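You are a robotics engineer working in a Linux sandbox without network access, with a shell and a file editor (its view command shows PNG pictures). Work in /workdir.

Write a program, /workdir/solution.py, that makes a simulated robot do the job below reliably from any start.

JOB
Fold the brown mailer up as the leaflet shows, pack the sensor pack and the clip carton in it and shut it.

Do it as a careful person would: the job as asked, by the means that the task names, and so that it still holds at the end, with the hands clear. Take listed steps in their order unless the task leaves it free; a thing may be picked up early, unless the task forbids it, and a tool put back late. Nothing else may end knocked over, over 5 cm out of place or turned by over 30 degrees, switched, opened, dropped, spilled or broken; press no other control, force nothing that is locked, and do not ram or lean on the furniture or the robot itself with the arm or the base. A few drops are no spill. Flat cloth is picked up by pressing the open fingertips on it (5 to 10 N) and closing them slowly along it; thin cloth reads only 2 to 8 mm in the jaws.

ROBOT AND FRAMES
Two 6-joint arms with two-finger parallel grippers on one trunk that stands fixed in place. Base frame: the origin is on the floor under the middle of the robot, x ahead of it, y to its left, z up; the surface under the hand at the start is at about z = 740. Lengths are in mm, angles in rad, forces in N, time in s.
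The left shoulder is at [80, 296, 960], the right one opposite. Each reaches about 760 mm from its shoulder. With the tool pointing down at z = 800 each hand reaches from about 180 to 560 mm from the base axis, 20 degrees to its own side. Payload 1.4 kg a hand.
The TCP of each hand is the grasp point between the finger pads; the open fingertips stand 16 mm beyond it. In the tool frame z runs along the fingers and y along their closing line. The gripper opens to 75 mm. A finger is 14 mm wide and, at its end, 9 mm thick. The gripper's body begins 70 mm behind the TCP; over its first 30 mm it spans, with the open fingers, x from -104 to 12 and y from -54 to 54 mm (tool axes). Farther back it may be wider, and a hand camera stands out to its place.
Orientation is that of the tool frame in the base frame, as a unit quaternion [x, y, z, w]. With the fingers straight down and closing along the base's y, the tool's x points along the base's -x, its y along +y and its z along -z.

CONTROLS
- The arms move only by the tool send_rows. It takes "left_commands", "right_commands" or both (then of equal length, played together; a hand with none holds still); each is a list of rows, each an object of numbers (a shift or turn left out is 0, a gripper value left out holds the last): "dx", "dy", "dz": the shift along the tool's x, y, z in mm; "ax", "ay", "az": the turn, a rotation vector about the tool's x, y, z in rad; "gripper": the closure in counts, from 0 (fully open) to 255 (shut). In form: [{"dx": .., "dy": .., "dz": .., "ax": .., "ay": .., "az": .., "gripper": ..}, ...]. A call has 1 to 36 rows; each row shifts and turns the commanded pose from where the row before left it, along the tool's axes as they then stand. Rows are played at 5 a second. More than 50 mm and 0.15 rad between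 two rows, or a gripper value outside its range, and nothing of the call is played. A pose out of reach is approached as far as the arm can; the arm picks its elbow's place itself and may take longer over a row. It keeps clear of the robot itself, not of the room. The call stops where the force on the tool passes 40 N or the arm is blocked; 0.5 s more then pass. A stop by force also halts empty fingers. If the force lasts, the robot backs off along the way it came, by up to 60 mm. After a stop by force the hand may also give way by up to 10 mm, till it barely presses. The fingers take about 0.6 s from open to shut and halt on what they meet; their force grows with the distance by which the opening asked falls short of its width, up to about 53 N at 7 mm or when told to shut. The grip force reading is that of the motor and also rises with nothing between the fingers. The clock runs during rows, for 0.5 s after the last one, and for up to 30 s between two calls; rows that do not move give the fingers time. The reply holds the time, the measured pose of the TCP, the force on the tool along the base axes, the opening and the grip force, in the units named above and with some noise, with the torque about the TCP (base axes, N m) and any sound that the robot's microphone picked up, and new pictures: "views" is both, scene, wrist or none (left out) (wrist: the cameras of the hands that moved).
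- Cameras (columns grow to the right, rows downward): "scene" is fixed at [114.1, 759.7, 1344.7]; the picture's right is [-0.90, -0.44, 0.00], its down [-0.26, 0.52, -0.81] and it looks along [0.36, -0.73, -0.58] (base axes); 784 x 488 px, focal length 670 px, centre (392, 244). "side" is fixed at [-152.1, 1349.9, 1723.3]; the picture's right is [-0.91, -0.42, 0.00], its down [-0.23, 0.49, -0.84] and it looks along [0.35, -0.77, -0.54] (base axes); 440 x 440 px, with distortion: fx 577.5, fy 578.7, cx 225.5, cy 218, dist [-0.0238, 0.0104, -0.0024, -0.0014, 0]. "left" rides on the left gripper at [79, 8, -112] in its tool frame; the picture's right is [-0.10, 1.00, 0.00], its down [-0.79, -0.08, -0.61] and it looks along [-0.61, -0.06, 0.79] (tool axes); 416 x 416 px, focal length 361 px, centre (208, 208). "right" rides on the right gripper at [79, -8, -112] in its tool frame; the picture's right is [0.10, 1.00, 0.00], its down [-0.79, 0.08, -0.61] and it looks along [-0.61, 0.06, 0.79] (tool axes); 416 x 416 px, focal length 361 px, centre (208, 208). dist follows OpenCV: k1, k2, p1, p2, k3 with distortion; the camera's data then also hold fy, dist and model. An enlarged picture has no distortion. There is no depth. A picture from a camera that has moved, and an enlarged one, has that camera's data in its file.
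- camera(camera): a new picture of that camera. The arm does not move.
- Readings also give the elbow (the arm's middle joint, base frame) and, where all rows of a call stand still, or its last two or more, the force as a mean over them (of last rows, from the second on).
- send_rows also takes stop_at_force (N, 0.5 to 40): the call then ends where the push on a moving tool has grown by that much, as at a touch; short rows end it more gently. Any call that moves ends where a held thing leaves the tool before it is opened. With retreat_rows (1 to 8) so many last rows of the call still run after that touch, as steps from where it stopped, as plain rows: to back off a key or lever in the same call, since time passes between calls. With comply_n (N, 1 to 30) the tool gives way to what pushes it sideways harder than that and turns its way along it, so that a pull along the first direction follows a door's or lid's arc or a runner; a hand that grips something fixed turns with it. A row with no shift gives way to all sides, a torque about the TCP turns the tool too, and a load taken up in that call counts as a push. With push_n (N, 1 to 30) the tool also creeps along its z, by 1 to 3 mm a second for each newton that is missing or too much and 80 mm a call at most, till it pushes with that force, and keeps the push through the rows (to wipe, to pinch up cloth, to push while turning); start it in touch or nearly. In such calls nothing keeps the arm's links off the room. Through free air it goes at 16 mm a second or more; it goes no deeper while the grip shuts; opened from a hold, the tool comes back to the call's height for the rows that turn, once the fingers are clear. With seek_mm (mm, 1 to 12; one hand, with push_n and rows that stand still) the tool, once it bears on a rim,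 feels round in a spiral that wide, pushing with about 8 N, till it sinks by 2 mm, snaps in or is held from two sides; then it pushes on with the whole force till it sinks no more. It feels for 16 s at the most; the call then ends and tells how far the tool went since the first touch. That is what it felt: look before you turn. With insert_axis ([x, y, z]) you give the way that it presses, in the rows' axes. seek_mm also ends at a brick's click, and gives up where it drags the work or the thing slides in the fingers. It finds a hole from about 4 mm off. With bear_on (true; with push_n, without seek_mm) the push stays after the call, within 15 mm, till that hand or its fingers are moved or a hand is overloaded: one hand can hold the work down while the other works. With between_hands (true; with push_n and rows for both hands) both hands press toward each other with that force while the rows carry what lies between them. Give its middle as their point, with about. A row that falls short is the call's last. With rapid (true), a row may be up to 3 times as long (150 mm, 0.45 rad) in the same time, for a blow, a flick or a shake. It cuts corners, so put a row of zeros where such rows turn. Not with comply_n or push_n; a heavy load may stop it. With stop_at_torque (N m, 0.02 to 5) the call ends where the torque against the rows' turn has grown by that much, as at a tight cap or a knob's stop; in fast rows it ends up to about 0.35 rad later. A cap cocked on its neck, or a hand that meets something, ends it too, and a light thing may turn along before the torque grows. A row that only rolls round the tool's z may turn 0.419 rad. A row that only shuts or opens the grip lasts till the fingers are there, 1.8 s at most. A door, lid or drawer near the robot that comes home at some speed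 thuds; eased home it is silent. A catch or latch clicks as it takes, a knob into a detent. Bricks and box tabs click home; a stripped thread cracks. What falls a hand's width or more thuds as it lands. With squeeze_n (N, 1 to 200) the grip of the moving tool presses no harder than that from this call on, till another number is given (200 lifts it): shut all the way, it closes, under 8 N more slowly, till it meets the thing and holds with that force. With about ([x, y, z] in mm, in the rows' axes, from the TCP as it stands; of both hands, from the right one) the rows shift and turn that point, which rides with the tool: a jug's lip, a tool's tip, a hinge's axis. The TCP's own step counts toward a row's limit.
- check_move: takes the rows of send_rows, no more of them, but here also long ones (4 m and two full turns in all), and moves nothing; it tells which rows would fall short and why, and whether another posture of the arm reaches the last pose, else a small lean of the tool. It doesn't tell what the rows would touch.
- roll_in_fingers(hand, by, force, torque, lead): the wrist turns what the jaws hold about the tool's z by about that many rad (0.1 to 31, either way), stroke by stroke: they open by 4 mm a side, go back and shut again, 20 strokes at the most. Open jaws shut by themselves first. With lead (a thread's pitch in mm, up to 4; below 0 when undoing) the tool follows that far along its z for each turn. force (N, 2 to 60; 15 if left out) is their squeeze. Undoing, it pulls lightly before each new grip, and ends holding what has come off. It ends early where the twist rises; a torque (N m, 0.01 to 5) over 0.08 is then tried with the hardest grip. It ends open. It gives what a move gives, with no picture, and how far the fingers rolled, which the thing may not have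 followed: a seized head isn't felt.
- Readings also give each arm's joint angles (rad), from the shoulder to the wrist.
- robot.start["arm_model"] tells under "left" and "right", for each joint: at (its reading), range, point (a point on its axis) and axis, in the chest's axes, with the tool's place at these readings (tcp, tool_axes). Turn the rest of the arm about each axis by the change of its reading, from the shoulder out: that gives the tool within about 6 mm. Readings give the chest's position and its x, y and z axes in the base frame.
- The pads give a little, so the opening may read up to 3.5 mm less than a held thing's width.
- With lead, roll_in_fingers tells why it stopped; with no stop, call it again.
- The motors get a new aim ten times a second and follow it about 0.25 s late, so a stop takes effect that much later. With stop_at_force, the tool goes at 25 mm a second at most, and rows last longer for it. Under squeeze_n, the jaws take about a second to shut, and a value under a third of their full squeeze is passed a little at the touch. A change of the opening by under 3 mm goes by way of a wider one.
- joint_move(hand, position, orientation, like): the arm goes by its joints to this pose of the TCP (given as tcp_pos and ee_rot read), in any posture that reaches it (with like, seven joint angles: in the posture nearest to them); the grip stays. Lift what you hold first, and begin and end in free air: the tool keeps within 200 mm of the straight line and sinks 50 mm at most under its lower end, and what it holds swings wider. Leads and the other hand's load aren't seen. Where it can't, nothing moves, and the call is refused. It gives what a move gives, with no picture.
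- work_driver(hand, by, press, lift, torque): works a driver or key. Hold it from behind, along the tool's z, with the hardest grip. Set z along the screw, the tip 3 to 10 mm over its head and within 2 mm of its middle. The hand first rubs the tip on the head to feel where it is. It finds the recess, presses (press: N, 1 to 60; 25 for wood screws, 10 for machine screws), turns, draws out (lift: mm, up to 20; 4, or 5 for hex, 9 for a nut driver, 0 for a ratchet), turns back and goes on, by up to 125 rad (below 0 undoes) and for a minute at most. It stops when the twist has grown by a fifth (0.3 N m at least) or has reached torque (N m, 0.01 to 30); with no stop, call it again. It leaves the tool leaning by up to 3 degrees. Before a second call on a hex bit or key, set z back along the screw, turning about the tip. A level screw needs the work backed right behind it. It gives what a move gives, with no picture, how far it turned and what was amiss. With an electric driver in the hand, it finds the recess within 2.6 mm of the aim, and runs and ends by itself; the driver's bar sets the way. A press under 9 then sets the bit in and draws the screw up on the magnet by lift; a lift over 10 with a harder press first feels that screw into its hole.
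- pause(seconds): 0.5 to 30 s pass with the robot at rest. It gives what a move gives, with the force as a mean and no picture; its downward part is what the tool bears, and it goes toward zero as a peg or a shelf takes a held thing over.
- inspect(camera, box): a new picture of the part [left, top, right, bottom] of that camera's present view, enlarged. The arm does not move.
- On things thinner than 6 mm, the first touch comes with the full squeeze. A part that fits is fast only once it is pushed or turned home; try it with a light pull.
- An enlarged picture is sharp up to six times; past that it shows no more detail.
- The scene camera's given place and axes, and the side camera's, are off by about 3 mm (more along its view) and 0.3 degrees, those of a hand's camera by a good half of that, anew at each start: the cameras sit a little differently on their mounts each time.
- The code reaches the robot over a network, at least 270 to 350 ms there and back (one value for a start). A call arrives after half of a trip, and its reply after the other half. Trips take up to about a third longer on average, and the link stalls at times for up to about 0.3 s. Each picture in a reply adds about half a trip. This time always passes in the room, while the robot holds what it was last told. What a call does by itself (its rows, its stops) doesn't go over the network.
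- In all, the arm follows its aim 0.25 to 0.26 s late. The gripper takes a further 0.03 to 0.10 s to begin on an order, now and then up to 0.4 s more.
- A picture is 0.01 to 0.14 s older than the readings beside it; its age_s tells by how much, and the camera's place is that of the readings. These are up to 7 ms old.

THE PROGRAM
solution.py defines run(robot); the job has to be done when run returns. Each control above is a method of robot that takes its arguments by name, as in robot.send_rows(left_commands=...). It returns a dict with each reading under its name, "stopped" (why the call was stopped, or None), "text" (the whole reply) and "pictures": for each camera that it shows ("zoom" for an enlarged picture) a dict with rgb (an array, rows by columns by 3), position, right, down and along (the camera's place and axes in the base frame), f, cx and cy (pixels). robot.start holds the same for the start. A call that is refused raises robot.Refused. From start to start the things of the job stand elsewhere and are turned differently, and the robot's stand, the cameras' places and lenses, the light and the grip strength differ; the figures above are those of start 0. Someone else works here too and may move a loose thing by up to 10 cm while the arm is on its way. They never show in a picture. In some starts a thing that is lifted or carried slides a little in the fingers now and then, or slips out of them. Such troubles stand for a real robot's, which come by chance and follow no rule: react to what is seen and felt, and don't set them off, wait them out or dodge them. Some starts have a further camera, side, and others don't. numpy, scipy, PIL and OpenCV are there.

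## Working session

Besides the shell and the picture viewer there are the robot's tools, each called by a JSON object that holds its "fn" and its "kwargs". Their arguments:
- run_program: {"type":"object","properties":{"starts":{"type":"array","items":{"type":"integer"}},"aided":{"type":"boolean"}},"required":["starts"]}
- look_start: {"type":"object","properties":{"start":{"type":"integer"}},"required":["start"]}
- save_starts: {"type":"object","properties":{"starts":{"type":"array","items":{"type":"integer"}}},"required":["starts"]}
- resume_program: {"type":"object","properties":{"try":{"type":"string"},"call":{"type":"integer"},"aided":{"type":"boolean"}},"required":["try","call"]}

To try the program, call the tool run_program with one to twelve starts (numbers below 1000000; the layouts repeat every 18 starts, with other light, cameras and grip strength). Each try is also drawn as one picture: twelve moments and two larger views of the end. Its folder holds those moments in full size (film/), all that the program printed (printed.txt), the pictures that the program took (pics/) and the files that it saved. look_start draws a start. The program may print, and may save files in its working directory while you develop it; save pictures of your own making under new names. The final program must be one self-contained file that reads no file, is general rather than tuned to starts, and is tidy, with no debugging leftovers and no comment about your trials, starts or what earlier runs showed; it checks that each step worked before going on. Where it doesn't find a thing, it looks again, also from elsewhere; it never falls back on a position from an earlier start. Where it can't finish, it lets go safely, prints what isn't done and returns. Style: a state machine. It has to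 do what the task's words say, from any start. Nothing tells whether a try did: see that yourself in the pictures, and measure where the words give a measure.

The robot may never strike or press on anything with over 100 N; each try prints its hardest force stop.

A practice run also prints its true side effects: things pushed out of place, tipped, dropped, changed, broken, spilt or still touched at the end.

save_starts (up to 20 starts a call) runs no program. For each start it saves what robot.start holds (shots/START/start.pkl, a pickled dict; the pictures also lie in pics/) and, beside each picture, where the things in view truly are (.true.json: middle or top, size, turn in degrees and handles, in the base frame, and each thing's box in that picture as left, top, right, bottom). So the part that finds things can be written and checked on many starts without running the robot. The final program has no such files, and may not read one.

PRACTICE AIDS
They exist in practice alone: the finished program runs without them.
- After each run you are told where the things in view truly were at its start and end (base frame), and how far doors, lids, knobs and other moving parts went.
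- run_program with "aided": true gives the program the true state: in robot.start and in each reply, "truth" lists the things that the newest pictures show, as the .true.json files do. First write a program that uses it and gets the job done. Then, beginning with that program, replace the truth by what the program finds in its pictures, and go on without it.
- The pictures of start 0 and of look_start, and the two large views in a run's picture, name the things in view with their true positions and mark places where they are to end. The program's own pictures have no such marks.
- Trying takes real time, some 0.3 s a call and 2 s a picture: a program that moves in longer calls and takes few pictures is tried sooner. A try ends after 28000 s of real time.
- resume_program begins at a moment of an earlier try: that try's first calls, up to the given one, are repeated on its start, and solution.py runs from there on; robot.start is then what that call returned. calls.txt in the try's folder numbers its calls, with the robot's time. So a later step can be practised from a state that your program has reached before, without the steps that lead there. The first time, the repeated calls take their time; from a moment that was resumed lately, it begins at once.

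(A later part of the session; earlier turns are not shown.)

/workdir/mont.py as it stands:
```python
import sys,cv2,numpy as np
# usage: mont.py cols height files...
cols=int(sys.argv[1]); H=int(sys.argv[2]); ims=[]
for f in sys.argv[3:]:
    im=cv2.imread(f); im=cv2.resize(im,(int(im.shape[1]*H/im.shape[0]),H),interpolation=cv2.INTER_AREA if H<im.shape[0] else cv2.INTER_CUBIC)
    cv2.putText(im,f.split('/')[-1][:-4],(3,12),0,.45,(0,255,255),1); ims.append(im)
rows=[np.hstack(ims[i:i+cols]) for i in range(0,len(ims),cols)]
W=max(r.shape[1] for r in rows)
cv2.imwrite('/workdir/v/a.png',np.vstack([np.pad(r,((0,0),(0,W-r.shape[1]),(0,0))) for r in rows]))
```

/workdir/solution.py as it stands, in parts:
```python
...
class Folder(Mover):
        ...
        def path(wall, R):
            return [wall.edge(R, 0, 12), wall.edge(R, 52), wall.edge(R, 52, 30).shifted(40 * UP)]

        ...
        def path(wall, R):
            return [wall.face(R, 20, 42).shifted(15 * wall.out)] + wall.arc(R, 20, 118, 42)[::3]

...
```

```bash
cd /workdir; cp solution.py solution_final_070.py; sed -n 1000,1480p solution.py
```

```text
        (R, t), out = box.frames()[parent], np.cross(UP, axis)
        depth = (outline - hinge[:2]) @ out[:2]
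        span = outline[np.abs(depth) < 1] @ np.abs(axis[:2])
        self.hinge = t + R @ (hinge + np.abs(axis) * (span.mean() + along))
        self.out, self.up, self.length = R @ out, R[:, 2], depth.max()
        self.stiffness, self.rest = CREASE_STIFFNESS * np.ptp(span), box.angle[name]

    def moment(self, angle):
        return self.stiffness * np.clip(angle - self.rest, 0, 0.45 * angle + 4)

    def ray(self, angle):
        return np.cos(np.radians(angle)) * self.out + np.sin(np.radians(angle)) * self.up

    def turn(self, tilt, roll, skew=0):
        """The tool with the flat of its fingers toward the crease, leaning away from it by tilt and along it by skew."""
        return rot(np.radians(skew) * self.out) @ tool(heading(-self.out), tilt, roll)

    def face(self, R, angle, radius, load=1.0, bite=0.0):
        """The fingertips on the panel's outer face; while it is flatter than the fingers, its edge lies on their flat."""
        normal = self.ray(angle + 90)
        if normal @ R[:, 2] < 0:
            grip = 2.5 * np.clip(-4 * (normal @ R[:, 2]) - 2.2, 0, 1) * self.ray(angle)
            edge, corner = self.hinge + self.length * self.ray(angle), support(R, -self.out)
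            depth = min(self.length - radius, ((edge + R @ (sole(R) - corner))[2] - TABLE_Z - 1.5) / -R[2, 2])
            return Way(edge, R, load * (self.moment(angle) / self.length * normal - grip), corner - depth * UP)
        push = load * self.moment(angle) / radius * (normal - bite * self.ray(angle))
        return Way(self.hinge + radius * self.ray(angle) - normal, R, push, support(R, normal - 0.5 * self.out * (angle < 90)))

    def arc(self, R, start, end, radius, load=1.0, bite=0.0):
        return [self.face(R, a, radius, load, bite) for a in np.linspace(start, end, int(abs(end - start) / 12) + 2)]

    def edge(self, R, angle, beyond=0.0, down=0.0, inward=0.0):
        """The fingertips against the panel's free edge."""
        push = -down * UP - inward * self.ray(angle) + self.moment(angle) / self.length * self.ray(angle + 90)
        return Way(self.hinge + (self.length + beyond) * self.ray(angle) - UP, R, push, support(R, -self.out))


def rolling_ways(box, side):
    """The ways that push a side panel up and curl it over the ears; halfway the other finger comes to lie on the outer wall.

    A panel that is curled already is raised by that finger alone."""
    s = SIGN[side]

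    def contact(outer, curl, lean, opening=None):
        top = min(0.8 * curl, 100)
        shape = box.folded(**{'outer' + side: outer, 'top' + side: top, 'inner' + side: curl - top})
        R, normal = leaning(box, s * lean, 10 * (outer + curl > 190)), shape.normal('inner' + side)
        inward, steep = np.sign(box.way(-s, 0) @ R[:, 1]), normal @ R[:, 2] > 0
        point = shape.on('inner' + side, s * (188 if steep else 205), -5, 0)
        if opening is None:
            opening = (shape.on('outer' + side, s * 120, 0, 0) - point) @ box.way(s, 0) / np.cos(np.radians(lean))
        at = (0, inward * (opening / 2 + 4.5) + 4.5 * np.tanh(8 * normal @ R[:, 1]), 16 if steep else 1)
        creases, moments = [shape.on('outer' + side, s * x, 0) for x in (85.7, 143.8)], (0.66 * outer + 6, 0.62 * top + 6)
        push = linkage_push(point, creases, moments, box.way(0, -s)) * min(1, outer / 40) if outer + curl < 160 else -2 * UP
        return Way(point, R, push, at, opening)

    def behind(outer):
        R = leaning(box, s * 42, 0)
        way = Flap(box, 'outer' + side).face(R, outer, np.interp(outer, (15, 40), (50, 42)))
        return replace(way, at=(0, 36 * np.sign(box.way(s, 0) @ R[:, 1]), way.at[2]), opening=72)

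    outer, curl = box.angle['outer' + side], box.bend('inner' + side)
    marks = [(28, 36, 42, 0), (44, 42, 42, 30), (60, 46, 42, 64), (78, 52, 42, 64), (92, 62, 42, 64),
             (95, 76, 36), (95, 92, 27), (93, 108, 14), (91, 124, 0), (90, 140, 0)]
    if curl > 70:
        return [behind(angle) for angle in np.linspace(outer, 93, 6)] + [contact(a, max(b, curl), lean) for a, b, lean in marks[-4:]]
    marks = [(max(m[0], outer), max(m[1], curl), *m[2:]) for m in marks if m[0] + m[1] > min(outer + curl + 25, 190)]
    return [contact(*m) for m in [(outer, curl, 42, 0), (outer + 12, curl + 8, 42, 0)] + marks]


# ---------------------------------------------------------------- the job

PLATFORM = (165.0, 865.0)
TRUNK = [(0, 0, z) for z in range(900, 1400, 50)] + [(60, 300, 910), (60, -300, 910), (70, 300, 960), (70, -300, 960)]
PACKING_PLACE, SHUTTING_PLACE = Placed((420, 0), -90), Placed((396, 0), -90)
SEARCH_SPOTS = [(400, 350), (400, -330), (420, 0), (520, 200), (520, -200), (280, 200), (280, -200), (500, 480), (500, -450)]
WALLS = ('front', 'back', 'lid', 'tuck')
EARS = {side: ('back_ear' + side, 'front_ear' + side) for side in SIGN}
SIDE_WALL = {side: ('outer' + side, 'top' + side, 'inner' + side) for side in SIGN}


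class Mover:
    """Gets the hands about without touching anything, and looks at the work."""

    def __init__(self, robot):
        self.hands = Hands(robot)
        self.eyes = Eyes(robot, self.hands)
        self.box, self.last_seen, self.lost = None, None, False
        self.items, self.load, self.contents = {}, {}, []
        self.depth, self.tabs, self.visits = 585.0, dict.fromkeys(SIGN, 0), Counter()

    def obstacles(self, *shapes):
        """Points of the items and of the card's raised parts, as it is and in these further shapes."""
        card = [box.raised() for box in (self.box,) + shapes if box]
        return np.vstack([np.zeros((0, 3))] + card + [item_points(*item) for item in self.items.items()])

    def clearance(self, hand, way, opening=0.0, things=(), other=()):
        """How far (mm) an arm in this pose stays from the robot, the table, the leaflet, things and the other arm."""
        C, r = arm_balls(hand, way.tcp(), way.R, opening)
        off_tip = np.linalg.norm(C - way.tcp() - way.R @ TIP, axis=1) > 42 + opening / 5
        gaps = [(np.hypot(np.maximum(C[:, 0] - PLATFORM[0], 0), np.maximum(C[:, 2] - PLATFORM[1], 0)) - r).min(),
                (cdist(C[:-28], np.vstack([TRUNK, C[-7:]])).min(1) - r[:-28]).min() - 62,
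                2 * (C[:, 2] - r - TABLE_Z)[off_tip].min(),
                (self.depth + 10 + 0.3 * (C[:, 2] - TABLE_Z) - C[:, 0] - r).min()]
        if len(things):
            gaps += [2 * tool_gap(way, opening, things), (cdist(C[-28:-7], things).min(1) - r[-28:-7]).min()]
            if hand in self.load:
                gaps.append(cdist(way.tcp() + self.load[hand] @ way.R.T, things).min())
        return min(gaps + [ball_gap((C, r), balls) - 5 for balls in other])

    def room(self, hand, way, *surroundings):
        """The lesser of the clearance and of the way left to the joints' ends."""
        margin = 250 * self.hands.margin(hand, way)
        if margin < 0:
            return margin - 100
        return min(margin, self.clearance(hand, way, *surroundings)) + min(margin, 60) / 30 - 2

    def least_room(self, hand, ways, *surroundings):
        return min(self.room(hand, way, *surroundings) for way in ways)

    def lifted(self, hand, way, height, along):
        """A pose over this one, or back along the tool from it, leaning as far as the wrist needs to at that height."""
        back, radial = unit(UP - along * way.R[:, 2]), unit((way.tcp() - (60, 300 * SIDE[hand], 0)) * [1, 1, 0])
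        tip = way.tcp() + way.R @ TIP
        tip = tip + max(0, TABLE_Z + height - tip[2]) / back[2] * back
        options = [(Way(tip, rot(np.radians(lean) * np.cross(radial, UP)) @ way.R), lean) for lean in (0, 12, 24, 36)]
        return best(options, lambda o: min(self.hands.margin(hand, o[0]), 0.03) - o[1] / 1000)[0][0]

    def travel(self, hand, way):
        """Brings a hand to a pose by the shortest route that, but for its ends, stays well clear of the work and the other arm."""
        hands = self.hands
        if hands.margin(hand, way) < -0.1:
            raise Snag('the %s hand cannot reach there' % hand)
        start, other = hands.goal[hand].shifted(0), hands.goal[OTHER[hand]]
        around = hands.gap(hand), self.obstacles(), [arm_balls(OTHER[hand], other.tcp(), other.R, hands.gap(OTHER[hand]))]
        ends = [(w.tcp(), self.clearance(hand, w, *around)) for w in (start, way)]

        def spare(pose):
            wanted = min([35] + [gap + 0.25 * np.linalg.norm(pose.tcp() - p) for p, gap in ends])
            return self.clearance(hand, pose, *around) - wanted + 250 * min(0, hands.margin(hand, pose))

        found = []
        for height, along in [(0, 0)] + list(product((90, 130, 170, 210, 250), (0, 3))):
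            route = [self.lifted(hand, w, height, along) for w in (start, way) if height] + [way]
            found.append((min(spare(w) for a, b in zip([start] + route, route) for w in joint_line(hand, a, b)), route))
            if found[-1][0] > -4:
                break
        hands.swing(hand, *max(found, key=lambda pair: pair[0])[1])

    def rest(self, *hands):
        for hand in hands or SIDE:
            way = Way(np.array([300, 340 * SIDE[hand], 930.0]), DOWN)
            if np.linalg.norm(self.hands.goal[hand].tcp() - way.tcp()) > 20:
                self.travel(hand, way)

    def stand_by(self):
        """Both hands at rest, their fingers shut."""
        self.rest()
        if max(map(self.hands.gap, SIDE)) > 4:
            self.hands.grip(left=0, right=0)

    def rise(self, hand, by=70):
        goal = self.hands.goal[hand]
        self.hands.move(6, **{hand: [goal.shifted(0), goal.shifted(10 * UP)]})
        self.hands.move(25, **{hand: goal.shifted(by * UP)})

    def let_go(self, hand, opening=40):
        self.hands.grip(**{hand: opening})
        self.hands.move(12, **{hand: self.hands.goal[hand].backed(50)})
        self.rest(hand)

    def back_off(self):
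        """Frees the hands from whatever they touch."""
        hands = self.hands
        for hand in SIDE:
            try:
                if hands.point(hand)[2] < TABLE_Z + 185:
                    hands.resync(hand)
                    hands.grip(**{hand: min(75, hands.gap(hand) + 14)})
                    self.rise(hand, max(25, TABLE_Z + 90 - hands.point(hand)[2]))
            except Snag as snag:
                print('backing off:', snag)
        for hand in SIDE:
            try:
                self.rest(hand)
            except Snag as snag:
                print('backing off:', snag)

    def views_from(self, hand, ways):
        self.rest(OTHER[hand])
        views = []
        for way in ways:
            self.travel(hand, way)
            views += self.eyes.hand_views(hand)
        return views

    def views_of_table(self):
        """Pictures of the whole table; each time that they are needed again, from other places."""
        x, views = (470, 420, 385)[(self.visits['survey'] + self.visits['look again']) % 3], []
        for hand, s in SIDE.items():
            ways = [looking_at((x, y * s, TABLE_Z), tool(azimuth * s, 5), 400) for y, azimuth in ((300, 0), (80, -45))]
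            views += self.views_from(hand, [way for way in ways if self.room(hand, way, 75, self.obstacles()) > 8])
        return views

    def views_of_mailer(self):
        """Pictures from both sides, from the front and from the fixed cameras."""
        self.stand_by()
        target, things, views = self.box.points().mean(0) + 25 * UP, self.obstacles(), []
        for hand, s in SIDE.items():
            ways = []
            for azimuth, distance in ((-80, 410), (-15, 380)):
                options = [(looking_at(target, tool(s * azimuth + turn, tilt), distance + more),
                            abs(turn) / 3 + abs(tilt - 20) / 2 + more / 8)
                           for turn in (-25, 0, 25) for tilt in (10, 20, 35) for more in (0, 50)]
                (way, _), _ = best(options, lambda o: min(self.room(hand, o[0], 0, things), 45) - o[1])
                if self.room(hand, way, 0, things) > 8:
                    ways.append(way)
            views += self.views_from(hand, ways)
        self.rest()
        return views + self.eyes.fixed_views()

    def locked(self, side):
        return self.tabs[side] >= 2 and self.box.angle['outer' + side] > 75

    def look(self, *panels):
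        """Fits the mailer's place and the angles of these panels; if it is not where it should be, looks again where it seems to be."""
        widely, self.lost = self.lost, True
        for _ in range(3):
            views = (self.views_of_table() if widely else []) + self.views_of_mailer()
            found, match = self.eyes.fit_mailer(views, self.box, panels, self.last_seen)
            expected, self.box = found.near(self.box, 45, 20), found if match > 0.3 else self.box
            for side in filter(self.locked, SIGN):
                self.box = self.box.folded(**dict.fromkeys(SIDE_WALL[side] + EARS[side], 90))
            if match > 0.5:
                self.last_seen = self.box
                if expected:
                    break
            panels += WALLS
        if match <= 0.5:
            raise Snag('the mailer is not seen clearly')
        self.lost = False

    def spot(self, name, views):
        supports = [place for other, place in self.items.items() if other != name] + [self.box] * len(self.contents)
        return self.eyes.spot_item(name, views, supports)

    def overlook(self, hand, target):
        """A pose from which the hand's camera looks steeply down on a place."""
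        things = self.obstacles()
        options = [(looking_at(target, tool(azimuth, tilt), 340), tilt) for azimuth in range(-90, 91, 30) for tilt in (-15, 0, 15, 30)]
        return best(options, lambda o: min(self.room(hand, o[0], 75, things), 40) - o[1] / 3)[0][0]

    def find(self, name):
        """Looks for an item where it was last seen, and then all over the table."""
        last = [self.items.pop(name).centre] if name in self.items else []
        for spot in last + [np.array([x, y, TABLE_Z]) for x, y in SEARCH_SPOTS]:
            hand = 'left' if spot[1] > 0 else 'right'
            self.hands.grip(**{hand: 75})
            place = self.spot(name, self.views_from(hand, [self.overlook(hand, spot)]))
            if place:
                self.items[name] = place
                return place
        raise Snag('the %s is nowhere to be seen' % name)

    def survey(self):
        """Finds the flat blank and the items, and measures the arms' offsets on the blank's outline."""
        eyes = self.eyes
        views = eyes.fixed_views() + self.views_of_table()
        box = search_table(views, Mailer((0, 0), 0))[0]
        eyes.calibrate(views, box, (45, 35, 25, 16, 10, 6, 4))
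        self.depth = max(self.depth, box.points()[:, 0].max() + 15)
        close = [view for hand in SIDE for view in self.views_from(hand, self.calibration_ways(hand, box))]
        quality = eyes.calibrate(views + close, box, (16, 10, 6, 4, 3, 3))
        if quality < 0.4:
            raise Snag('the blank is not seen clearly')
        self.box = self.last_seen = box
        for name in ITEM_SIZE:
            place = self.spot(name, views)
            if place:
                self.items[name] = place
            self.depth = max(self.depth, self.find(name).centre[0] + 60)

    def calibration_ways(self, hand, box, count=10):
        """Poses that show the blank to the hand's camera, as unlike each other as can be."""
        options = []
        for k, (azimuth, tilt, roll) in enumerate(product(range(-150, 151, 30), (5, 25, 45), range(-135, 181, 45))):
            way = looking_at(box.at(0, 40), tool(azimuth, tilt, roll), (230, 330)[k % 2])
            if way.p[2] > TABLE_Z + 0.55 * (230, 330)[k % 2] and way.tcp()[2] > TABLE_Z + 85 and self.room(hand, way) > 35:
                options.append(way)
        if not options:
            return []
        q = np.array([ik(hand, w.tcp(), w.R)[0] for w in options])
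        chosen = [int(np.linalg.norm(q - q.mean(0), axis=1).argmin())]
        while len(chosen) < min(count, len(options)):
            chosen.append(int(cdist(q, q[chosen]).min(1).argmax()))
        return [options[i] for i in sorted(chosen, key=lambda i: q[i, 5])]


class Folder(Mover):
    """The steps of the job, one method each."""

    def touch_down(self, hand, way, force, height=70):
        """Sets the fingertips down from above and keeps them pressed; tells how much higher than expected they met something."""
        self.travel(hand, way.shifted(height * UP))
        self.hands.move(20, **{hand: way.shifted(18 * UP)})
        try:
            self.hands.move(5, settle=1, **{hand: [way.shifted(-3 * UP), way.shifted(-2 * UP, -force * UP)]})
        except Snag:
            self.hands.move(5, settle=1, **{hand: way.shifted(-2 * UP, -0.75 * force * UP)})
        return self.hands.point(hand, sole(way.R))[2] - (way.tcp() + way.R @ sole(way.R))[2]

    def holding_way(self, hand, points, work, things):
        """The roomiest way to press on one of these points while the other hand goes through `work`, and its room."""
        other = [arm_balls(OTHER[hand], w.tcp(), w.R, w.opening or 0) for w in work]
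        turns = [tool(azimuth, tilt, roll) for azimuth in range(-150, 151, 25) for tilt in (15, 30, 45) for roll in (-90, -45, 0, 45, 90)]
        way, _ = best((Way(p, R, at=sole(R)) for p in points for R in turns),
                      lambda w: min(40, self.room(hand, w, 0, things, other)) - 10 * w.R[2, 2])
        return way, self.room(hand, way, 0, things, other)

    def pry(self, hand, flap, R, to, preload):
        """Raises the edge of a flat flap by friction, while the other hand holds the blank."""
        hands = self.hands
        level = self.touch_down(hand, flap.edge(R, 0, 12), 3, 50)
        flap.hinge = flap.hinge + np.clip(level, -3, 3) * UP
        hands.move(3, settle=1, **{hand: [flap.edge(R, 0, 0, 3, 3), flap.edge(R, 0, 0, 3, 5.5)]})
        hands.move(2, **{hand: [flap.edge(R, 0, 0, 0, preload + 0.5), flap.edge(R, 500 / flap.length, 0, 0, preload)]})
        hands.move(flap.length / 15, **{hand: [flap.edge(R, a, 0, 0, f) for a, f in np.linspace((12, preload), (to, 3), 5)]})
        hands.move(10, **{hand: hands.goal[hand].shifted(min(6.4 * flap.length ** 0.5, flap.length - 25) * flap.out)})
        hands.move(20, **{hand: hands.goal[hand].shifted(40 * UP)})
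        self.rise(OTHER[hand])

    # ---- getting hold of the blank

    def front_plan(self, tilts, path, end):
        """The best hand, section of the front wall and tool for this path, the other hand's hold, and the room that they have."""
        box, things, plans = self.box, self.obstacles(self.box.folded(front=end)), []

        def score(hand, along, tilt, roll, skew):
            wall = Flap(box, 'front', along)
            ways = path(wall, wall.turn(tilt, roll, skew))
            digging = max(0, -wall.out @ compliance(hand, ways[0]) @ UP) * (tilt < 0)
            room = self.least_room(hand, ways, 0, things[things[:, 2] < TABLE_Z + 18] if not box.angle['front'] else ())
            return min(room, 35) - 20 * digging - abs(tilt - tilts[0]) / 4 - abs(skew) / 4 - abs(along) / 20

        for hand in SIDE:
            (along, *turn), room = best(product((-55, -35, 35, 55), tilts, (90, -90), (-20, 0, 20)), lambda o: score(hand, *o))
            if room > 0:
                wall = Flap(box, 'front', along)
                points = [box.at(x, y, 2) for x in (-50, 0, 50) for y in ((-10, 0) if end < 90 else (0, 12))]
                hold, hold_room = self.holding_way(OTHER[hand], points, path(wall, wall.turn(*turn)), things)
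                plans.append((min(room, hold_room), hand, wall, wall.turn(*turn), hold))
        return max(plans, key=lambda plan: plan[0], default=(-99,) * 5)

    def prying_plan(self):
        def path(wall, R):
            return [wall.edge(R, 0, 12), wall.edge(R, 52), wall.edge(R, 52, 30).shifted(40 * UP)]

        return self.front_plan((-8, -18), path, 52)

    def raising_plan(self):
        def path(wall, R):
            return [wall.face(R, 20, 42).shifted(15 * wall.out)] + wall.arc(R, 20, 118, 42)[::3]

        return self.front_plan((35, 18, 0), path, 118)

    def pry_front(self):
        room, hand, wall, R, hold = self.prying_plan()
        if min(room, self.raising_plan()[0]) < 12:
            return self.drag_blank()
        self.touch_down(OTHER[hand], hold, 11)
        self.pry(hand, wall, R, 52, (3, 4.2, 5)[self.visits['pry front wall'] % 3])
        self.box = self.box.folded(front=20)

    def raise_front(self):
        """Folds the front wall so far that it stays up as a handle."""
        room, hand, wall, R, hold = self.raising_plan()
        if room < 0:
            return self.drag_blank()
        hands, start = self.hands, wall.face(R, wall.rest, 42, 0)
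        self.touch_down(OTHER[hand], hold, 10)
        self.travel(hand, start.shifted(18 * wall.out + 45 * UP))
        hands.move(10, **{hand: start.shifted(12 * wall.out)})
        hands.move(4, settle=1, **{hand: wall.arc(R, wall.rest, 118, 42)})
        hands.move(8, **{hand: wall.arc(R, 118, 55, 44, 0)})
        hands.move(15, **{hand: hands.goal[hand].shifted(15 * wall.out + 60 * UP)})
        self.box = self.box.folded(front=58)
        self.rise(OTHER[hand])

    def drag_blank(self):
        """Pushes the flat blank by an edge, so that its front wall comes where the hands have room."""
        box, things, options = self.box, self.obstacles(), []
        if box.angle['back'] > 50:
            raise Snag('the mailer lies out of reach')
        flat, middle = box.points(), box.points().mean(0)
        for name in ('innerR', 'innerL', 'wingR', 'wingL', 'tuck'):
            for point, normal in zip(*rim(PANELS[name][3], 20)):
                p, d = box.at(*point[:2]), -box.way(*normal)
                if cdist([p - 22 * d], flat).min() < 19:
                    continue
                spin = np.cross(p - middle, d)[2] / 130 ** 2
                shift = 90 / (1 + (130 * spin) ** 2)
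                after = box.moved(middle + shift * d + rot_z(shift * spin) @ (box.centre - middle), box.yaw + np.degrees(shift * spin))
                edge = after.at(0, -111)
                cost = np.hypot(edge[0] - 400, max(0, abs(edge[1]) - 250)) + 5 * max(0, after.points()[:, 0].max() + 10 - self.depth)
                options += [(hand, Way(p, R, at=support(R, d)), d, after, cost)
                            for hand in SIDE for R in (tool(heading(d), tilt, roll) for tilt in (-8, 5) for roll in (90, -90))]

        def score(option):
            hand, way, d, _, cost = option
            room = self.least_room(hand, [way.shifted(-14 * d), way.shifted(90 * d)], 0, things)
            return 10 * min(room - 25, 0) - 200 * max(0, d @ compliance(hand, way) @ UP) - cost

        (hand, way, d, after, _), _ = best(options, score)
        self.touch_down(hand, way.shifted(-14 * d), 3, 50)
        self.hands.move(4, settle=1, **{hand: [way.shifted(s * d, 2.5 * d - 3 * UP) for s in (0, 90)]})
        self.hands.move(6, **{hand: way.shifted(80 * d + 6 * UP)})
        self.rise(hand)
        self.box = after

    def wall_opening(self):
        """How wide the fingers open for the front wall; once the side walls hold it, less will do."""
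        return 30 if max(self.tabs.values()) else 55

    def pinch_front(self, hand, x, roll, skew):
        """Takes hold of the raised front wall and sets it upright."""
        hands, box, opening = self.hands, self.box, self.wall_opening()

        def grasp(lean):
            way = wall_grasp(box, x, roll, skew, 0, lean)
            return way.shifted(box.way(0, 1) * (box.local(box.on('front', x, -93))[1] - box.local(way.tcp())[1]))

        lean = np.clip(box.angle['front'] - 90, -25, 10)
        share, _ = best((1, 0.5, 0), lambda u: min(self.least_room(hand, [grasp(u * lean), grasp(u * lean).backed(55)], opening), 12) + u)
        way = grasp(share * lean)
        hands.grip(**{hand: opening})
        self.travel(hand, way.backed(55))
        hands.move(10, settle=1, **{hand: way})
        hands.grip(30, **{hand: 0})
        hands.move(8, **{hand: wall_grasp(box, x, roll, skew)})

    def carry(self, goal):
        """Takes the mailer by its front wall toward the goal, as far as a wrist allows, keeping it off the leaflet."""
        box, places = self.box, []
        for u in np.linspace(0, 1, 11):
            place = box.moved(box.centre + u * (goal.centre - box.centre), box.yaw + u * wrap(goal.yaw - box.yaw))
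            x, _, z = place.points().T
            over = (x - (z - TABLE_Z) / 2).max() + 12 - self.depth if 0 < u < 1 else 0
            places.append(place.moved(place.centre - [max(over, 0), 0, 0], place.yaw))
        things = self.obstacles()
        behind = box.local(things)[:, 1]

        def reach(plan):
            hand, *grasp = plan
            rooms = [self.least_room(hand, [w, w.backed(55)], 40) for w in (wall_grasp(place, *grasp) for place in places)]
            first = (self.clearance(hand, wall_grasp(box, *grasp), self.wall_opening(), things[behind > y]) + more
                     for y, more in ((-35, 12), (60, -12)))
            rooms = np.minimum.accumulate(rooms + [-99]).clip(max=min(first))
            count = (rooms > 15).sum()
            return count + np.clip(rooms[count - 1], 0, 50) / 60 + (30 - abs(grasp[2]) + abs(grasp[0])) / 500

        (hand, *grasp), count = best(product(SIDE, (-40, 0, 40), (0, 180), (-15, 0, 15, 30)), reach)
        if count < 2:
            return self.drag_blank()
        ways = [wall_grasp(place, *grasp) for place in places[:int(count)]]
        self.pinch_front(hand, *grasp)
        self.hands.move(12, settle=2, **{hand: [w.shifted(3 * UP) for w in ways] + ways[-1:]})
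        self.box = places[int(count) - 1].folded(front=max(box.angle['front'], 65))
        self.let_go(hand, self.wall_opening() - 15)

    # ---- the front and back walls, with the lid lying to one side

    def folding_place(self):
        s = -1 if abs(self.box.yaw) < 90 else 1
        return Placed((np.clip(self.depth - 215, 378, 392), 135 * s), 90 + 90 * s)

    def hands_at_walls(self):
        """The hands on the side of the front wall and of the lid, and the roll that points their fingers ahead."""
        return ('right', 'left', 0) if abs(self.box.yaw) < 90 else ('left', 'right', 180)

    def fold_back_wall(self):
        """Holds the back wall down and swings the base up against it."""
```

```bash
cd /workdir; python3 /tmp/mont.py 071; for d in runs/071_start*; do echo "== $d: $(cat $d/printed.txt | tr '\n' '|' | cut -c1-250)"; done; cmp solution.py runs/071_start120/solution.py && cmp solution.py runs/070_start108/solution.py && echo same; grep -v -E "^[0-9]+ [0-9.]+ s [a-z_]+$" runs/071_start120/calls.txt runs/071_start122/calls.txt runs/071_start70007/calls.txt runs/071_start314159/calls.txt| head
```

```text
== runs/071_start120: 
== runs/071_start121: 
== runs/071_start122: 
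== runs/071_start123: 
== runs/071_start124: 
== runs/071_start125: 
== runs/071_start23456: 
== runs/071_start314159: park sensor pack: the arm was stopped: stopped in row 4 (left hand): the held thing left the tool; the commanded pose is now the measured one|
== runs/071_start5041: 
== runs/071_start600013: 
== runs/071_start70007: park clip carton: the fingers came down on the clip carton|pack sensor pack: the arm was stopped: stopped in row 4 (left hand): the held thing left the tool; the commanded pose is now the measured one|
== runs/071_start987655: 
same
```

View /tmp/mont_071.png

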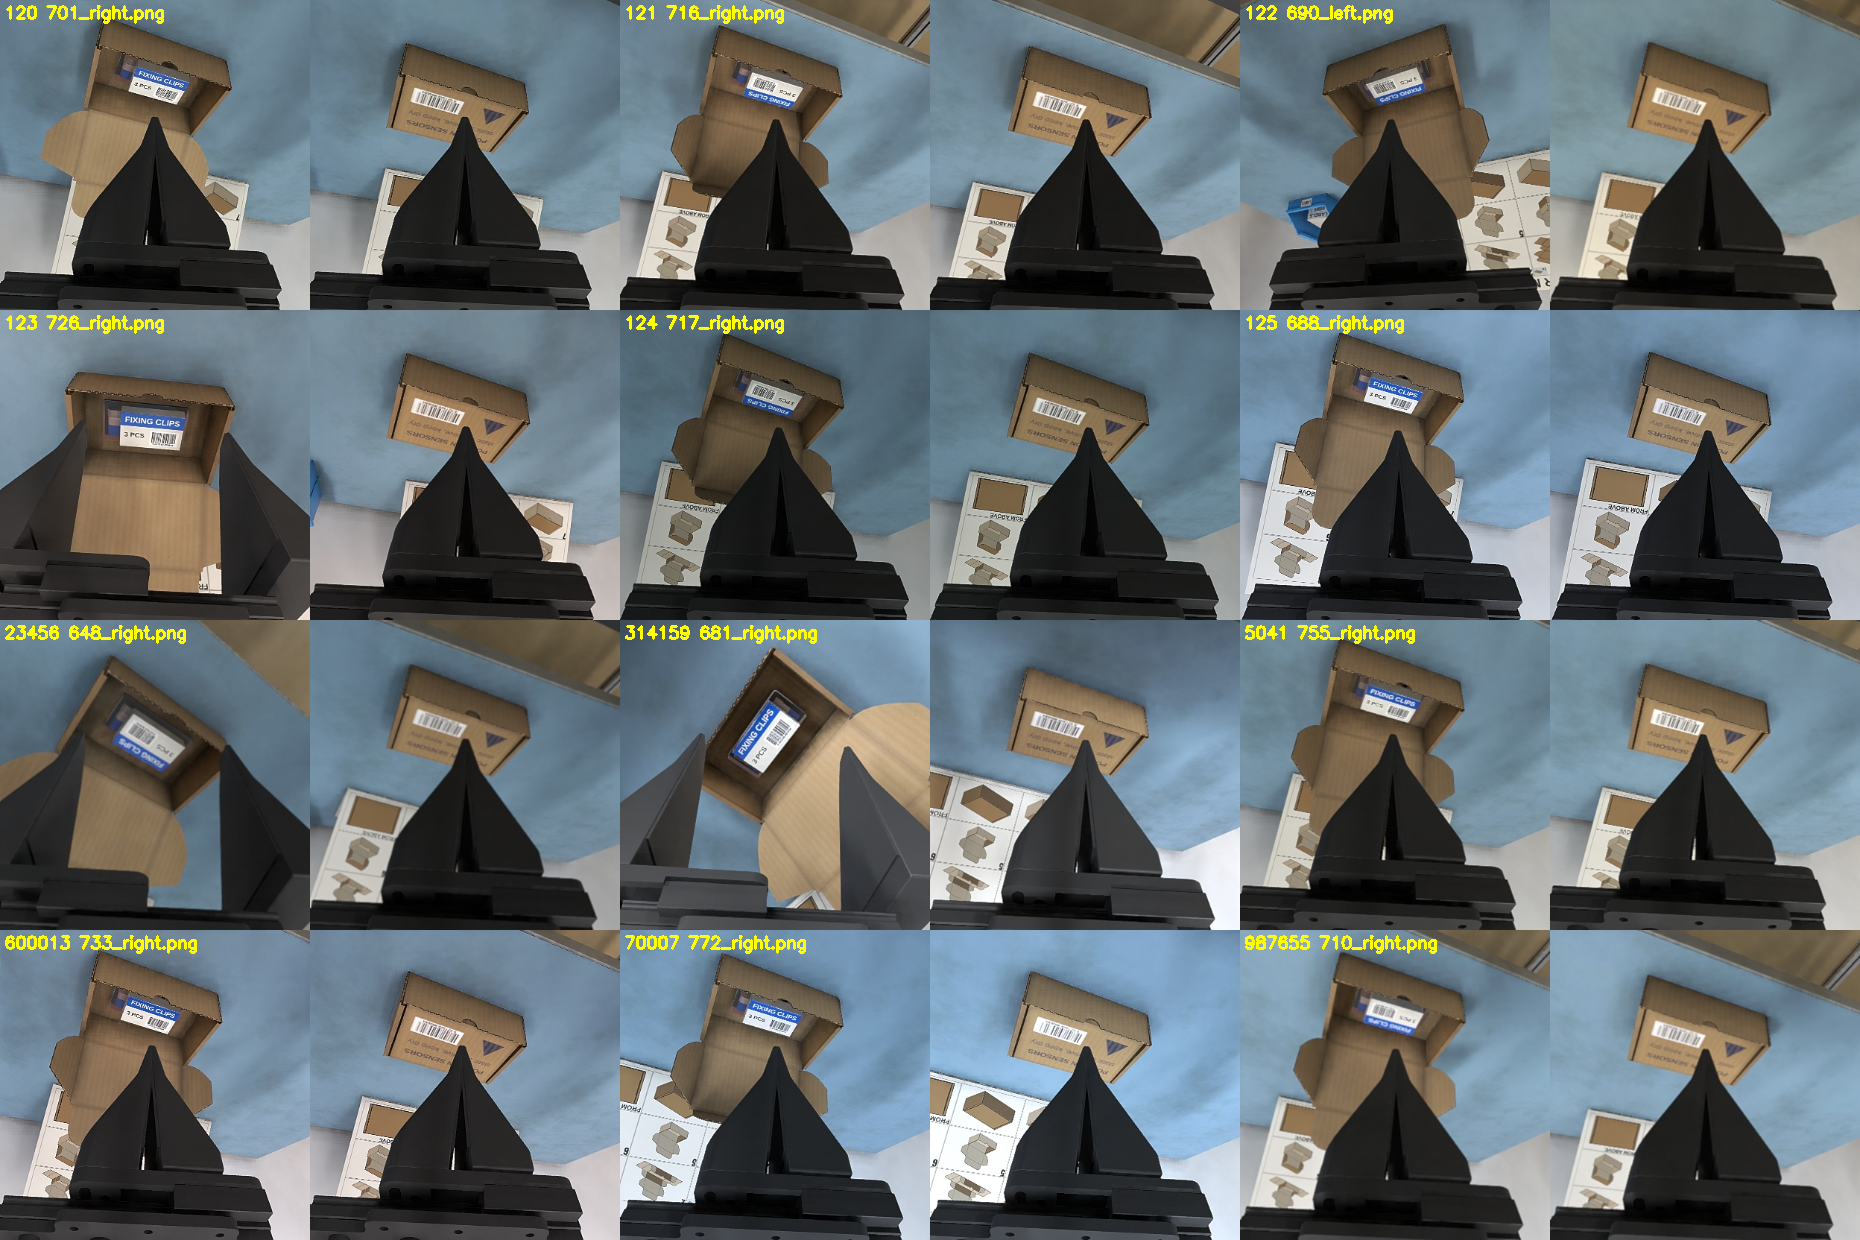

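```bash
cd /workdir; sed -n 1790,2078p solution.py
```

```text
            steps = [grasps(*m) for a, b in zip(marks, marks[1:])
                     for m in np.linspace(a, b, int(np.abs(np.subtract(a, b)).max() / 12) + 2)[1:]]
            hands.move(7, settle=1, **{hand: [step[hand] for step in steps] for hand in SIDE})

        wings = np.array([box.angle['wingR'], box.angle['wingL']])
        held = np.clip(wings, np.interp(lid, (-45, 0), (42, 0)), np.interp(lid, (0, 40), (50, 5)))
        first = {hand: replace(way, p=grasps(lid, *(wings + held) / 2, 0)[hand].p) for hand, way in grasps(lid, *held, 0).items()}
        hands.grip(left=68, right=68)
        for hand, way in first.items():
            self.travel(hand, way.backed(55))
        hands.move(10, settle=1, **first)
        hands.grip(30, left=0, right=0)
        upright, aside = (0, 25, 25, 1), (-15, 30, 30, 1)
        through((lid, *held, 0), upright)
        if abs(lid) > 14:
            bent = (42, 0, 0, 1) if lid < 0 else (-42, 42, 42, 1)
            through(upright, bent)
            hands.wait(2)
            through(bent, upright)
        for over, back in (((-15, 122, 30, 1), aside), ((-15, 30, 122, 1), (-3, 52, 56, 1))):
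            through(aside, over)
            hands.wait(6)
            through(over, back)
        self.box = box.moved(SHUTTING_PLACE.centre, SHUTTING_PLACE.yaw).folded(lid=-3, wingR=60, wingL=60)
        hands.grip(left=40, right=40)
        hands.move(12, **{hand: hands.goal[hand].backed(50) for hand in SIDE})

    def fold_tuck(self):
        """Pinches the tuck flap of the upright lid and turns it over, while the other hand holds the box down by its load."""
        hands, box = self.hands, self.box

        def grasp(lid, fold, lean, load=1.0):
            shape = box.folded(lid=lid, tuck=fold)
            turn = rot(np.radians(box.angle['back'] - 90 + lid + fold) * box.way(1, 0))
            push = -load * fold / 90 * shape.normal('lid')
            return Way(shape.on('tuck', 20 + (lean - 45) / 3, 233), turn @ leaning(box, lean, 0, 90), push)

        lid, fold = box.angle['lid'], box.angle['tuck']
        marks = [(np.interp(a, (fold, 85), (lid, -28)), a) for a in np.linspace(fold, 114, 10)]
        lean, _ = best((45, 50, 55, 65), lambda lean: min(
            self.least_room('right', [grasp(*marks[0], lean).backed(45)] + [grasp(*m, lean) for m in marks]), 15) - lean / 10)
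        start, ways = grasp(lid, fold, lean, 0), [grasp(*m, lean) for m in marks[1:]]
        points = [box.at(x, -8, 36) for x in (-20, 0)]
        self.touch_down('left', self.holding_way('left', points, [start] + ways[::2], self.box.raised())[0], 7)
        hands.grip(right=50)
        self.travel('right', start.backed(45))
        hands.move(10, settle=1, right=start)
        hands.grip(30, right=0)
        hands.move(8, settle=1, right=ways)
        hands.wait(10)
        hands.move(8, settle=1, right=[grasp(-14, 88, lean, 0), grasp(0, 66, lean, 0)])
        self.box = box.folded(lid=0, tuck=60)
        self.let_go('right')
        self.rise('left', 60)

    def lower_lid(self):
        """Each hand straddles a corner of the lid, keeps the wing in with one finger and brings the lid down with the other.

        Once the wings are between the side walls, one hand presses the lid down till its crease gives."""
        hands, box = self.hands, self.box

        def corner(side, lid, wing, slide, opening=42):
            s, shape = SIGN[side], box.folded(lid=lid, **{'wing' + side: wing})
            R, normal = leaning(box, 45 * s, 0, -s * np.interp(lid, (3, 60), (45, 22))), shape.normal('wing' + side)
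            push = 0.045 * max(0, wing - box.angle['wing' + side]) * normal
            push += 0.015 * (lid - box.angle['lid']) * unit(shape.normal('lid') - UP)
            at = 7 * np.tanh(8 * normal @ R[:, 0]), -s * (21 + (opening - 42) / 8), 16
            return Way(shape.on('wing' + side, s * 107, 180, 0) - box.way(0, slide), R, push, at, opening)

        def top(lid, force):
            way = on_face(box.folded(lid=lid), 'lid', -28, 182, leaning(box, -45, -8), force)
            return way.shifted(box.way(0, -8), way.push)

        def release(hand):
            hands.grip(**{hand: 60})
            hands.move(10, **{hand: hands.goal[hand].backed(55)})
            hands.grip(**{hand: 0})

        rest = box.angle['lid']
        first = {hand: corner(side, rest, box.angle['wing' + side], 0, 62) for side, hand in HAND_AT.items()}
        hands.grip(left=62, right=62)
        for hand, way in first.items():
            self.travel(hand, way.backed(60))
        hands.move(10, settle=1, **first)
        marks = [(max(lid, rest), *more) for lid, *more in ((rest, 80, 0), (5, 100, 2), (20, 107, 6), (40, 110, 8), (60, 108, 8))]
        hands.move(5, settle=1, **{hand: [corner(side, *m) for m in marks] for side, hand in HAND_AT.items()})
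        self.box = box.folded(lid=60, wingR=88, wingL=88)
        release('left')
        hands.move(12, left=top(58, 0).shifted(box.way(0, 12, 22)))
        hands.move(5, settle=1, left=top(58, 1.2))
        release('right')
        self.rest('right')
        hands.move(4, settle=2, left=[top(72, 2), top(86, 2.5)])
        hands.wait(10)
        self.rise('left', 90)

    def tuck_in(self):
        """One hand stands behind the box while the other pushes the tuck flap in behind the front wall."""
        hands, box = self.hands, self.box
        R, rest, lid = leaning(box, 25, 12, 90), box.angle['tuck'], box.angle['lid']

        def tuck(lid, fold, closing=0.0):
            shape = box.folded(lid=lid, tuck=fold)
            point, creases = shape.on('tuck', 0, 252, 0), [shape.on('lid', 0, y) for y in (111.4, 216.2)]
            return Way(point, R, linkage_push(point, creases, (closing, 2 * (fold - rest)), box.way(1, 0)), support(R, box.way(0, 1, -1)))

        stop = on_face(box, 'back', 0, 98, leaning(box, -38, -12, -90), 0).shifted(box.way(0, 2))
        self.travel('left', stop.shifted(box.way(-30, 15, 35)))
        hands.move(10, settle=1, left=[stop.shifted(box.way(0, 12)), stop])
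        self.travel('right', tuck(lid, rest).backed(35))
        hands.move(8, settle=1, right=tuck(lid, rest))
        hands.move(4, settle=1, left=[stop.shifted(0, box.way(0, -push)) for push in (1, 2, 2.5)],
                   right=[tuck(lid - 2, max(rest, 72)), tuck(56, 90, -30), tuck(56, 106)])
        hands.move(4, settle=1, right=[tuck(66, 108, 60), tuck(73, 106, 80)])
        hands.move(6, left=stop.shifted(box.way(0, 10)), right=hands.goal['right'].shifted(box.way(0, -20, 10)))
        hands.move(15, left=stop.shifted(box.way(-40, 15, 45)), right=hands.goal['right'].shifted(box.way(20, -25, 70)))
        self.box = box.folded(lid=73, tuck=94)

    def press_lid(self):
        """Presses the lid down flush with the walls."""
        hands, box = self.hands, self.box

        def top(lid, force):
            return on_face(box.folded(lid=lid), 'lid', 0, 200, leaning(box, 15, 15, 90), force)

        self.travel('right', top(box.angle['lid'], 0).shifted(25 * UP))
        flush = 180 - box.angle['back']
        hands.move(4, settle=2, right=[top(box.angle['lid'], 0), top(flush - 7, 3), top(flush, 4)])
        hands.wait(10)
        self.rise('right')
        self.box = box.folded(lid=flush, tuck=84)

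    def square_box(self):
        """Squeezes the shut box between the hands, which stands its back wall upright."""
        hands, box = self.hands, self.box

        def walls(back, force, off=0.0):
            ways = {'left': on_face(box.folded(back=back), 'back', 0, 97, leaning(box, -38, -12, -90), force),
                    'right': on_face(box, 'front', 0, -95, leaning(box, 38, 12, 90), force)}
            return {hand: way.shifted(box.way(0, SIDE[hand] * off), way.push) for hand, way in ways.items()}

        for hand, way in walls(box.angle['back'], 0, 14).items():
            self.travel(hand, way.backed(45))
            hands.move(12, **{hand: way})
        for back, force in ((box.angle['back'], 0), (91, 2), (91, 4.5)):
            hands.move(4, settle=1, **walls(back, force))
        hands.wait(3)
        hands.move(4, **walls(88, 0))
        hands.move(6, **walls(88, 0, 12))
        hands.move(15, **{hand: hands.goal[hand].backed(60) for hand in SIDE})
        self.box = box.folded(back=91, lid=91, tuck=88)


class Job(Folder):
    """The state machine: a state is a step and the looks at its result, and what they show decides the next."""

    TRIES = 8

    def __init__(self, robot):
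        super().__init__(robot)
        self.stage = 0
        see_front, see_walls = partial(self.look, 'front'), partial(self.look, *WALLS, 'back_earR', 'back_earL')
        see_sides = partial(self.look, *WALLS, *EARS['R'], *EARS['L'], *SIDE_WALL['R'], *SIDE_WALL['L'])
        see_lid, see_wings = partial(self.look, *WALLS), partial(self.look, *WALLS, 'wingR', 'wingL')
        self.states = {
            'survey': (self.survey,),
            'look again': (partial(see_sides, 'wingR', 'wingL'),),
            'pry front wall': (self.pry_front, see_front),
            'raise front wall': (self.raise_front, see_front),
            'carry to fold': (lambda: self.carry(self.folding_place()), see_front),
            'fold back wall': (self.fold_back_wall, see_walls),
            'lean lid back': (self.lean_lid_back, see_walls),
            'fold front wall': (self.fold_front_wall, see_walls),
            'carry to pack': (partial(self.carry, PACKING_PLACE), see_walls),
            'fold wings': (self.fold_wings, see_wings),
            'fold tuck': (self.fold_tuck, see_wings),
            'lower lid': (self.lower_lid, see_wings),
            'tuck in': (self.tuck_in, see_lid),
            'press lid': (self.press_lid, see_lid),
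            'square box': (self.square_box, see_lid),
        }
        for side in SIGN:
            self.states.update({
                'fold ears ' + side: (partial(self.fold_ears, side), see_sides),
                'square walls ' + side: (partial(self.square_walls, side), see_sides),
                'pry side ' + side: (partial(self.pry_side, side), see_sides),
                'roll side ' + side: (partial(self.roll_side, side), see_sides),
            })
        for name in ITEM_SIZE:
            self.states.update({
                'park ' + name: (partial(self.park, name), self.look),
                'pack ' + name: (partial(self.pack, name), see_lid, partial(self.note_packed, name)),
            })
        self.stages = [('the table is not surveyed and cleared', self.next_to_clear),
                       ('the front and back walls are not up', self.next_for_walls),
                       ('the side walls are not locked', self.next_for_sides),
                       ('the items are not packed', self.next_to_pack),
                       ('the lid is not shut', self.next_to_shut)]

    def next_to_clear(self):
        if not self.box or len(self.items) < len(ITEM_SIZE) and not self.visits['park sensor pack'] + self.visits['park clip carton']:
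            return 'survey'
        for name in ITEM_SIZE:
            place = self.items.get(name)
            if not place or abs(place.centre[1]) < 385 or cdist(item_points(name, place), self.box.points()).min() < 30:
                return 'park ' + name

    def next_for_walls(self):
        angle = self.box.angle
        if angle['front'] < (13 if self.visits['pry front wall'] > self.visits['raise front wall'] else 17):
            return 'pry front wall'
        if angle['back'] < 50:
            if angle['front'] < 35:
                return 'raise front wall'
            return 'fold back wall' if self.box.near(self.folding_place(), 16, 7) else 'carry to fold'
        if angle['lid'] > -25:
            return 'lean lid back'
        if angle['front'] < 74 and not self.visits['carry to pack']:
            return 'fold front wall'
        if not self.box.near(PACKING_PLACE, 14, 5):
            return 'carry to pack'

    def astray(self):
        return not self.box.near(PACKING_PLACE, 28, 9)

    def next_for_sides(self):
        angle = self.box.angle
        open_sides = [side for side in SIGN if not self.locked(side)]
        if self.astray():
            return 'carry to pack'
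        for side in open_sides:
            if min(angle[ear] for ear in EARS[side]) < (80 if self.visits['fold ears ' + side] < 2 else 70):
                return 'fold ears ' + side
        for side in open_sides:
            if min(angle['front'], angle['back']) < 81 and angle['outer' + side] < 30 and self.visits['square walls ' + side] < 2:
                return 'square walls ' + side
        for side in open_sides:
            return ('pry side ' if sum(angle[panel] for panel in SIDE_WALL[side]) < 9 else 'roll side ') + side

    def next_to_pack(self):
        for name in ITEM_SIZE:
            if name not in self.contents:
                return 'carry to pack' if self.astray() else 'pack ' + name

    def next_to_shut(self):
        angle = self.box.angle
        if angle['lid'] < 15 and not self.box.near(SHUTTING_PLACE, 55, 12):
            return 'carry to pack'
        wings_out = min(angle['wingR'], angle['wingL']) < (48 if angle['tuck'] < 40 else 43)
        if wings_out or angle['lid'] < -22 or angle['lid'] < 15 and not self.box.near(SHUTTING_PLACE, 24, 8):
            return 'fold wings'
        if angle['tuck'] < 40:
            return 'fold tuck'
        if angle['lid'] < 45:
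            return 'lower lid'
        if angle['tuck'] < 74:
            return 'tuck in'
        if angle['lid'] + angle['back'] < 175:
            return 'press lid'
        if angle['back'] < 87.5 and self.visits['square box'] < 2:
            return 'square box'

    def next_state(self):
        """The first step that the mailer, as last seen, still needs; None once the job is done."""
            state = 'look again' if self.lost else self.stages[self.stage][1]()
            if state:
                return state
            self.stage += 1

    def run(self):
        """Goes from state to state; gives up on a step that has been tried too often."""
        state = self.next_state()
        while state and self.visits[state] < self.TRIES:
            self.visits[state] += 1
            for action in (self.stand_by, *self.states[state]):
                try:
                    action()
                except Snag as snag:
                    print('%s: %s' % (state, snag))
                    self.back_off()
            state = self.next_state()
        self.back_off()
        for undone, _ in self.stages[self.stage:]:
            print('Not done:', undone)


def run(robot):
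    Job(robot).run()
```

```bash
cd /workdir; sed -n '/def pick/,/def fold_wings/p' solution.py | head -120; python3 - <<'E'
import glob,os,cv2,numpy as np
rows=[]
for d,lo,hi in (('runs/070_start117',555,625),('runs/071_start70007',630,715),('runs/071_start314159',55,125)):
    ps=[p for p in sorted(glob.glob(d+'/pics/*left.png'),key=lambda p:int(os.path.basename(p).split('_')[0])) if lo<=int(os.path.basename(p).split('_')[0])<=hi][:9]
    t=[]
    for p in ps:
        im=cv2.resize(cv2.imread(p),(200,200)); cv2.putText(im,d.split('start')[1]+' #'+os.path.basename(p).split('_')[0],(3,14),0,0.45,(0,255,255),1); t.append(im)
    while len(t)<9: t.append(np.zeros((200,200,3),np.uint8))
    rows.append(np.hstack(t))
cv2.imwrite('/tmp/slips.png',np.vstack(rows))
E
```

```text
(no output)
```

View /tmp/slips.png

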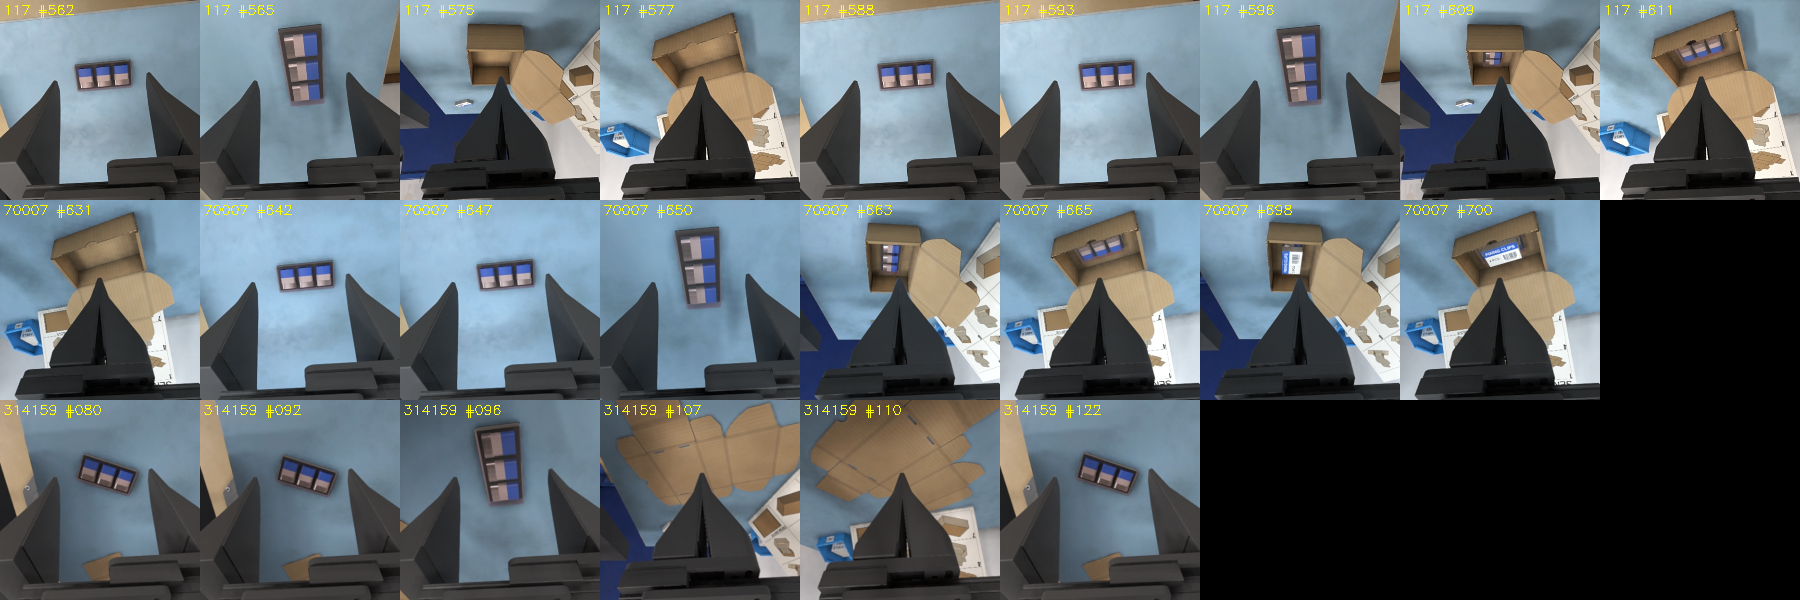

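```bash
cd /workdir; cmp solution.py runs/071_start987655/solution.py && echo identical; grep -nE "^(import|from) " solution.py; grep -nE "open\(|truth|pickle|imwrite|DBG|TODO" solution.py; grep -nE "^\s*#" solution.py | cut -c1-150
```

```text
identical
6:import re
7:from collections import Counter
8:from dataclasses import dataclass, replace
9:from functools import cached_property, lru_cache, partial
10:from itertools import product
12:import cv2
13:import numpy as np
14:from scipy.spatial.distance import cdist
15:from scipy.spatial.transform import Rotation
18:# ---------------------------------------------------------------- geometry
61:# ---------------------------------------------------------------- the arms
163:# ---------------------------------------------------------------- moving the hands
357:# ---------------------------------------------------------------- the mailer and the items
358:# The mailer's frame lies in the middle of its base: x toward its right wall, y toward its back wall and lid.
363:# The height of an item's face, and its look: the colour of its ground, and rectangles (x, y, length, width, colour) on that.
544:# ---------------------------------------------------------------- seeing
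933:# ---------------------------------------------------------------- shaping the moves
1070:# ---------------------------------------------------------------- the job
1331:    # ---- getting hold of the blank
1469:    # ---- the front and back walls, with the lid lying to one side
1559:    # ---- the ears and the side walls, with the lid away from the robot
1695:    # ---- the items
1778:    # ---- the lid
```

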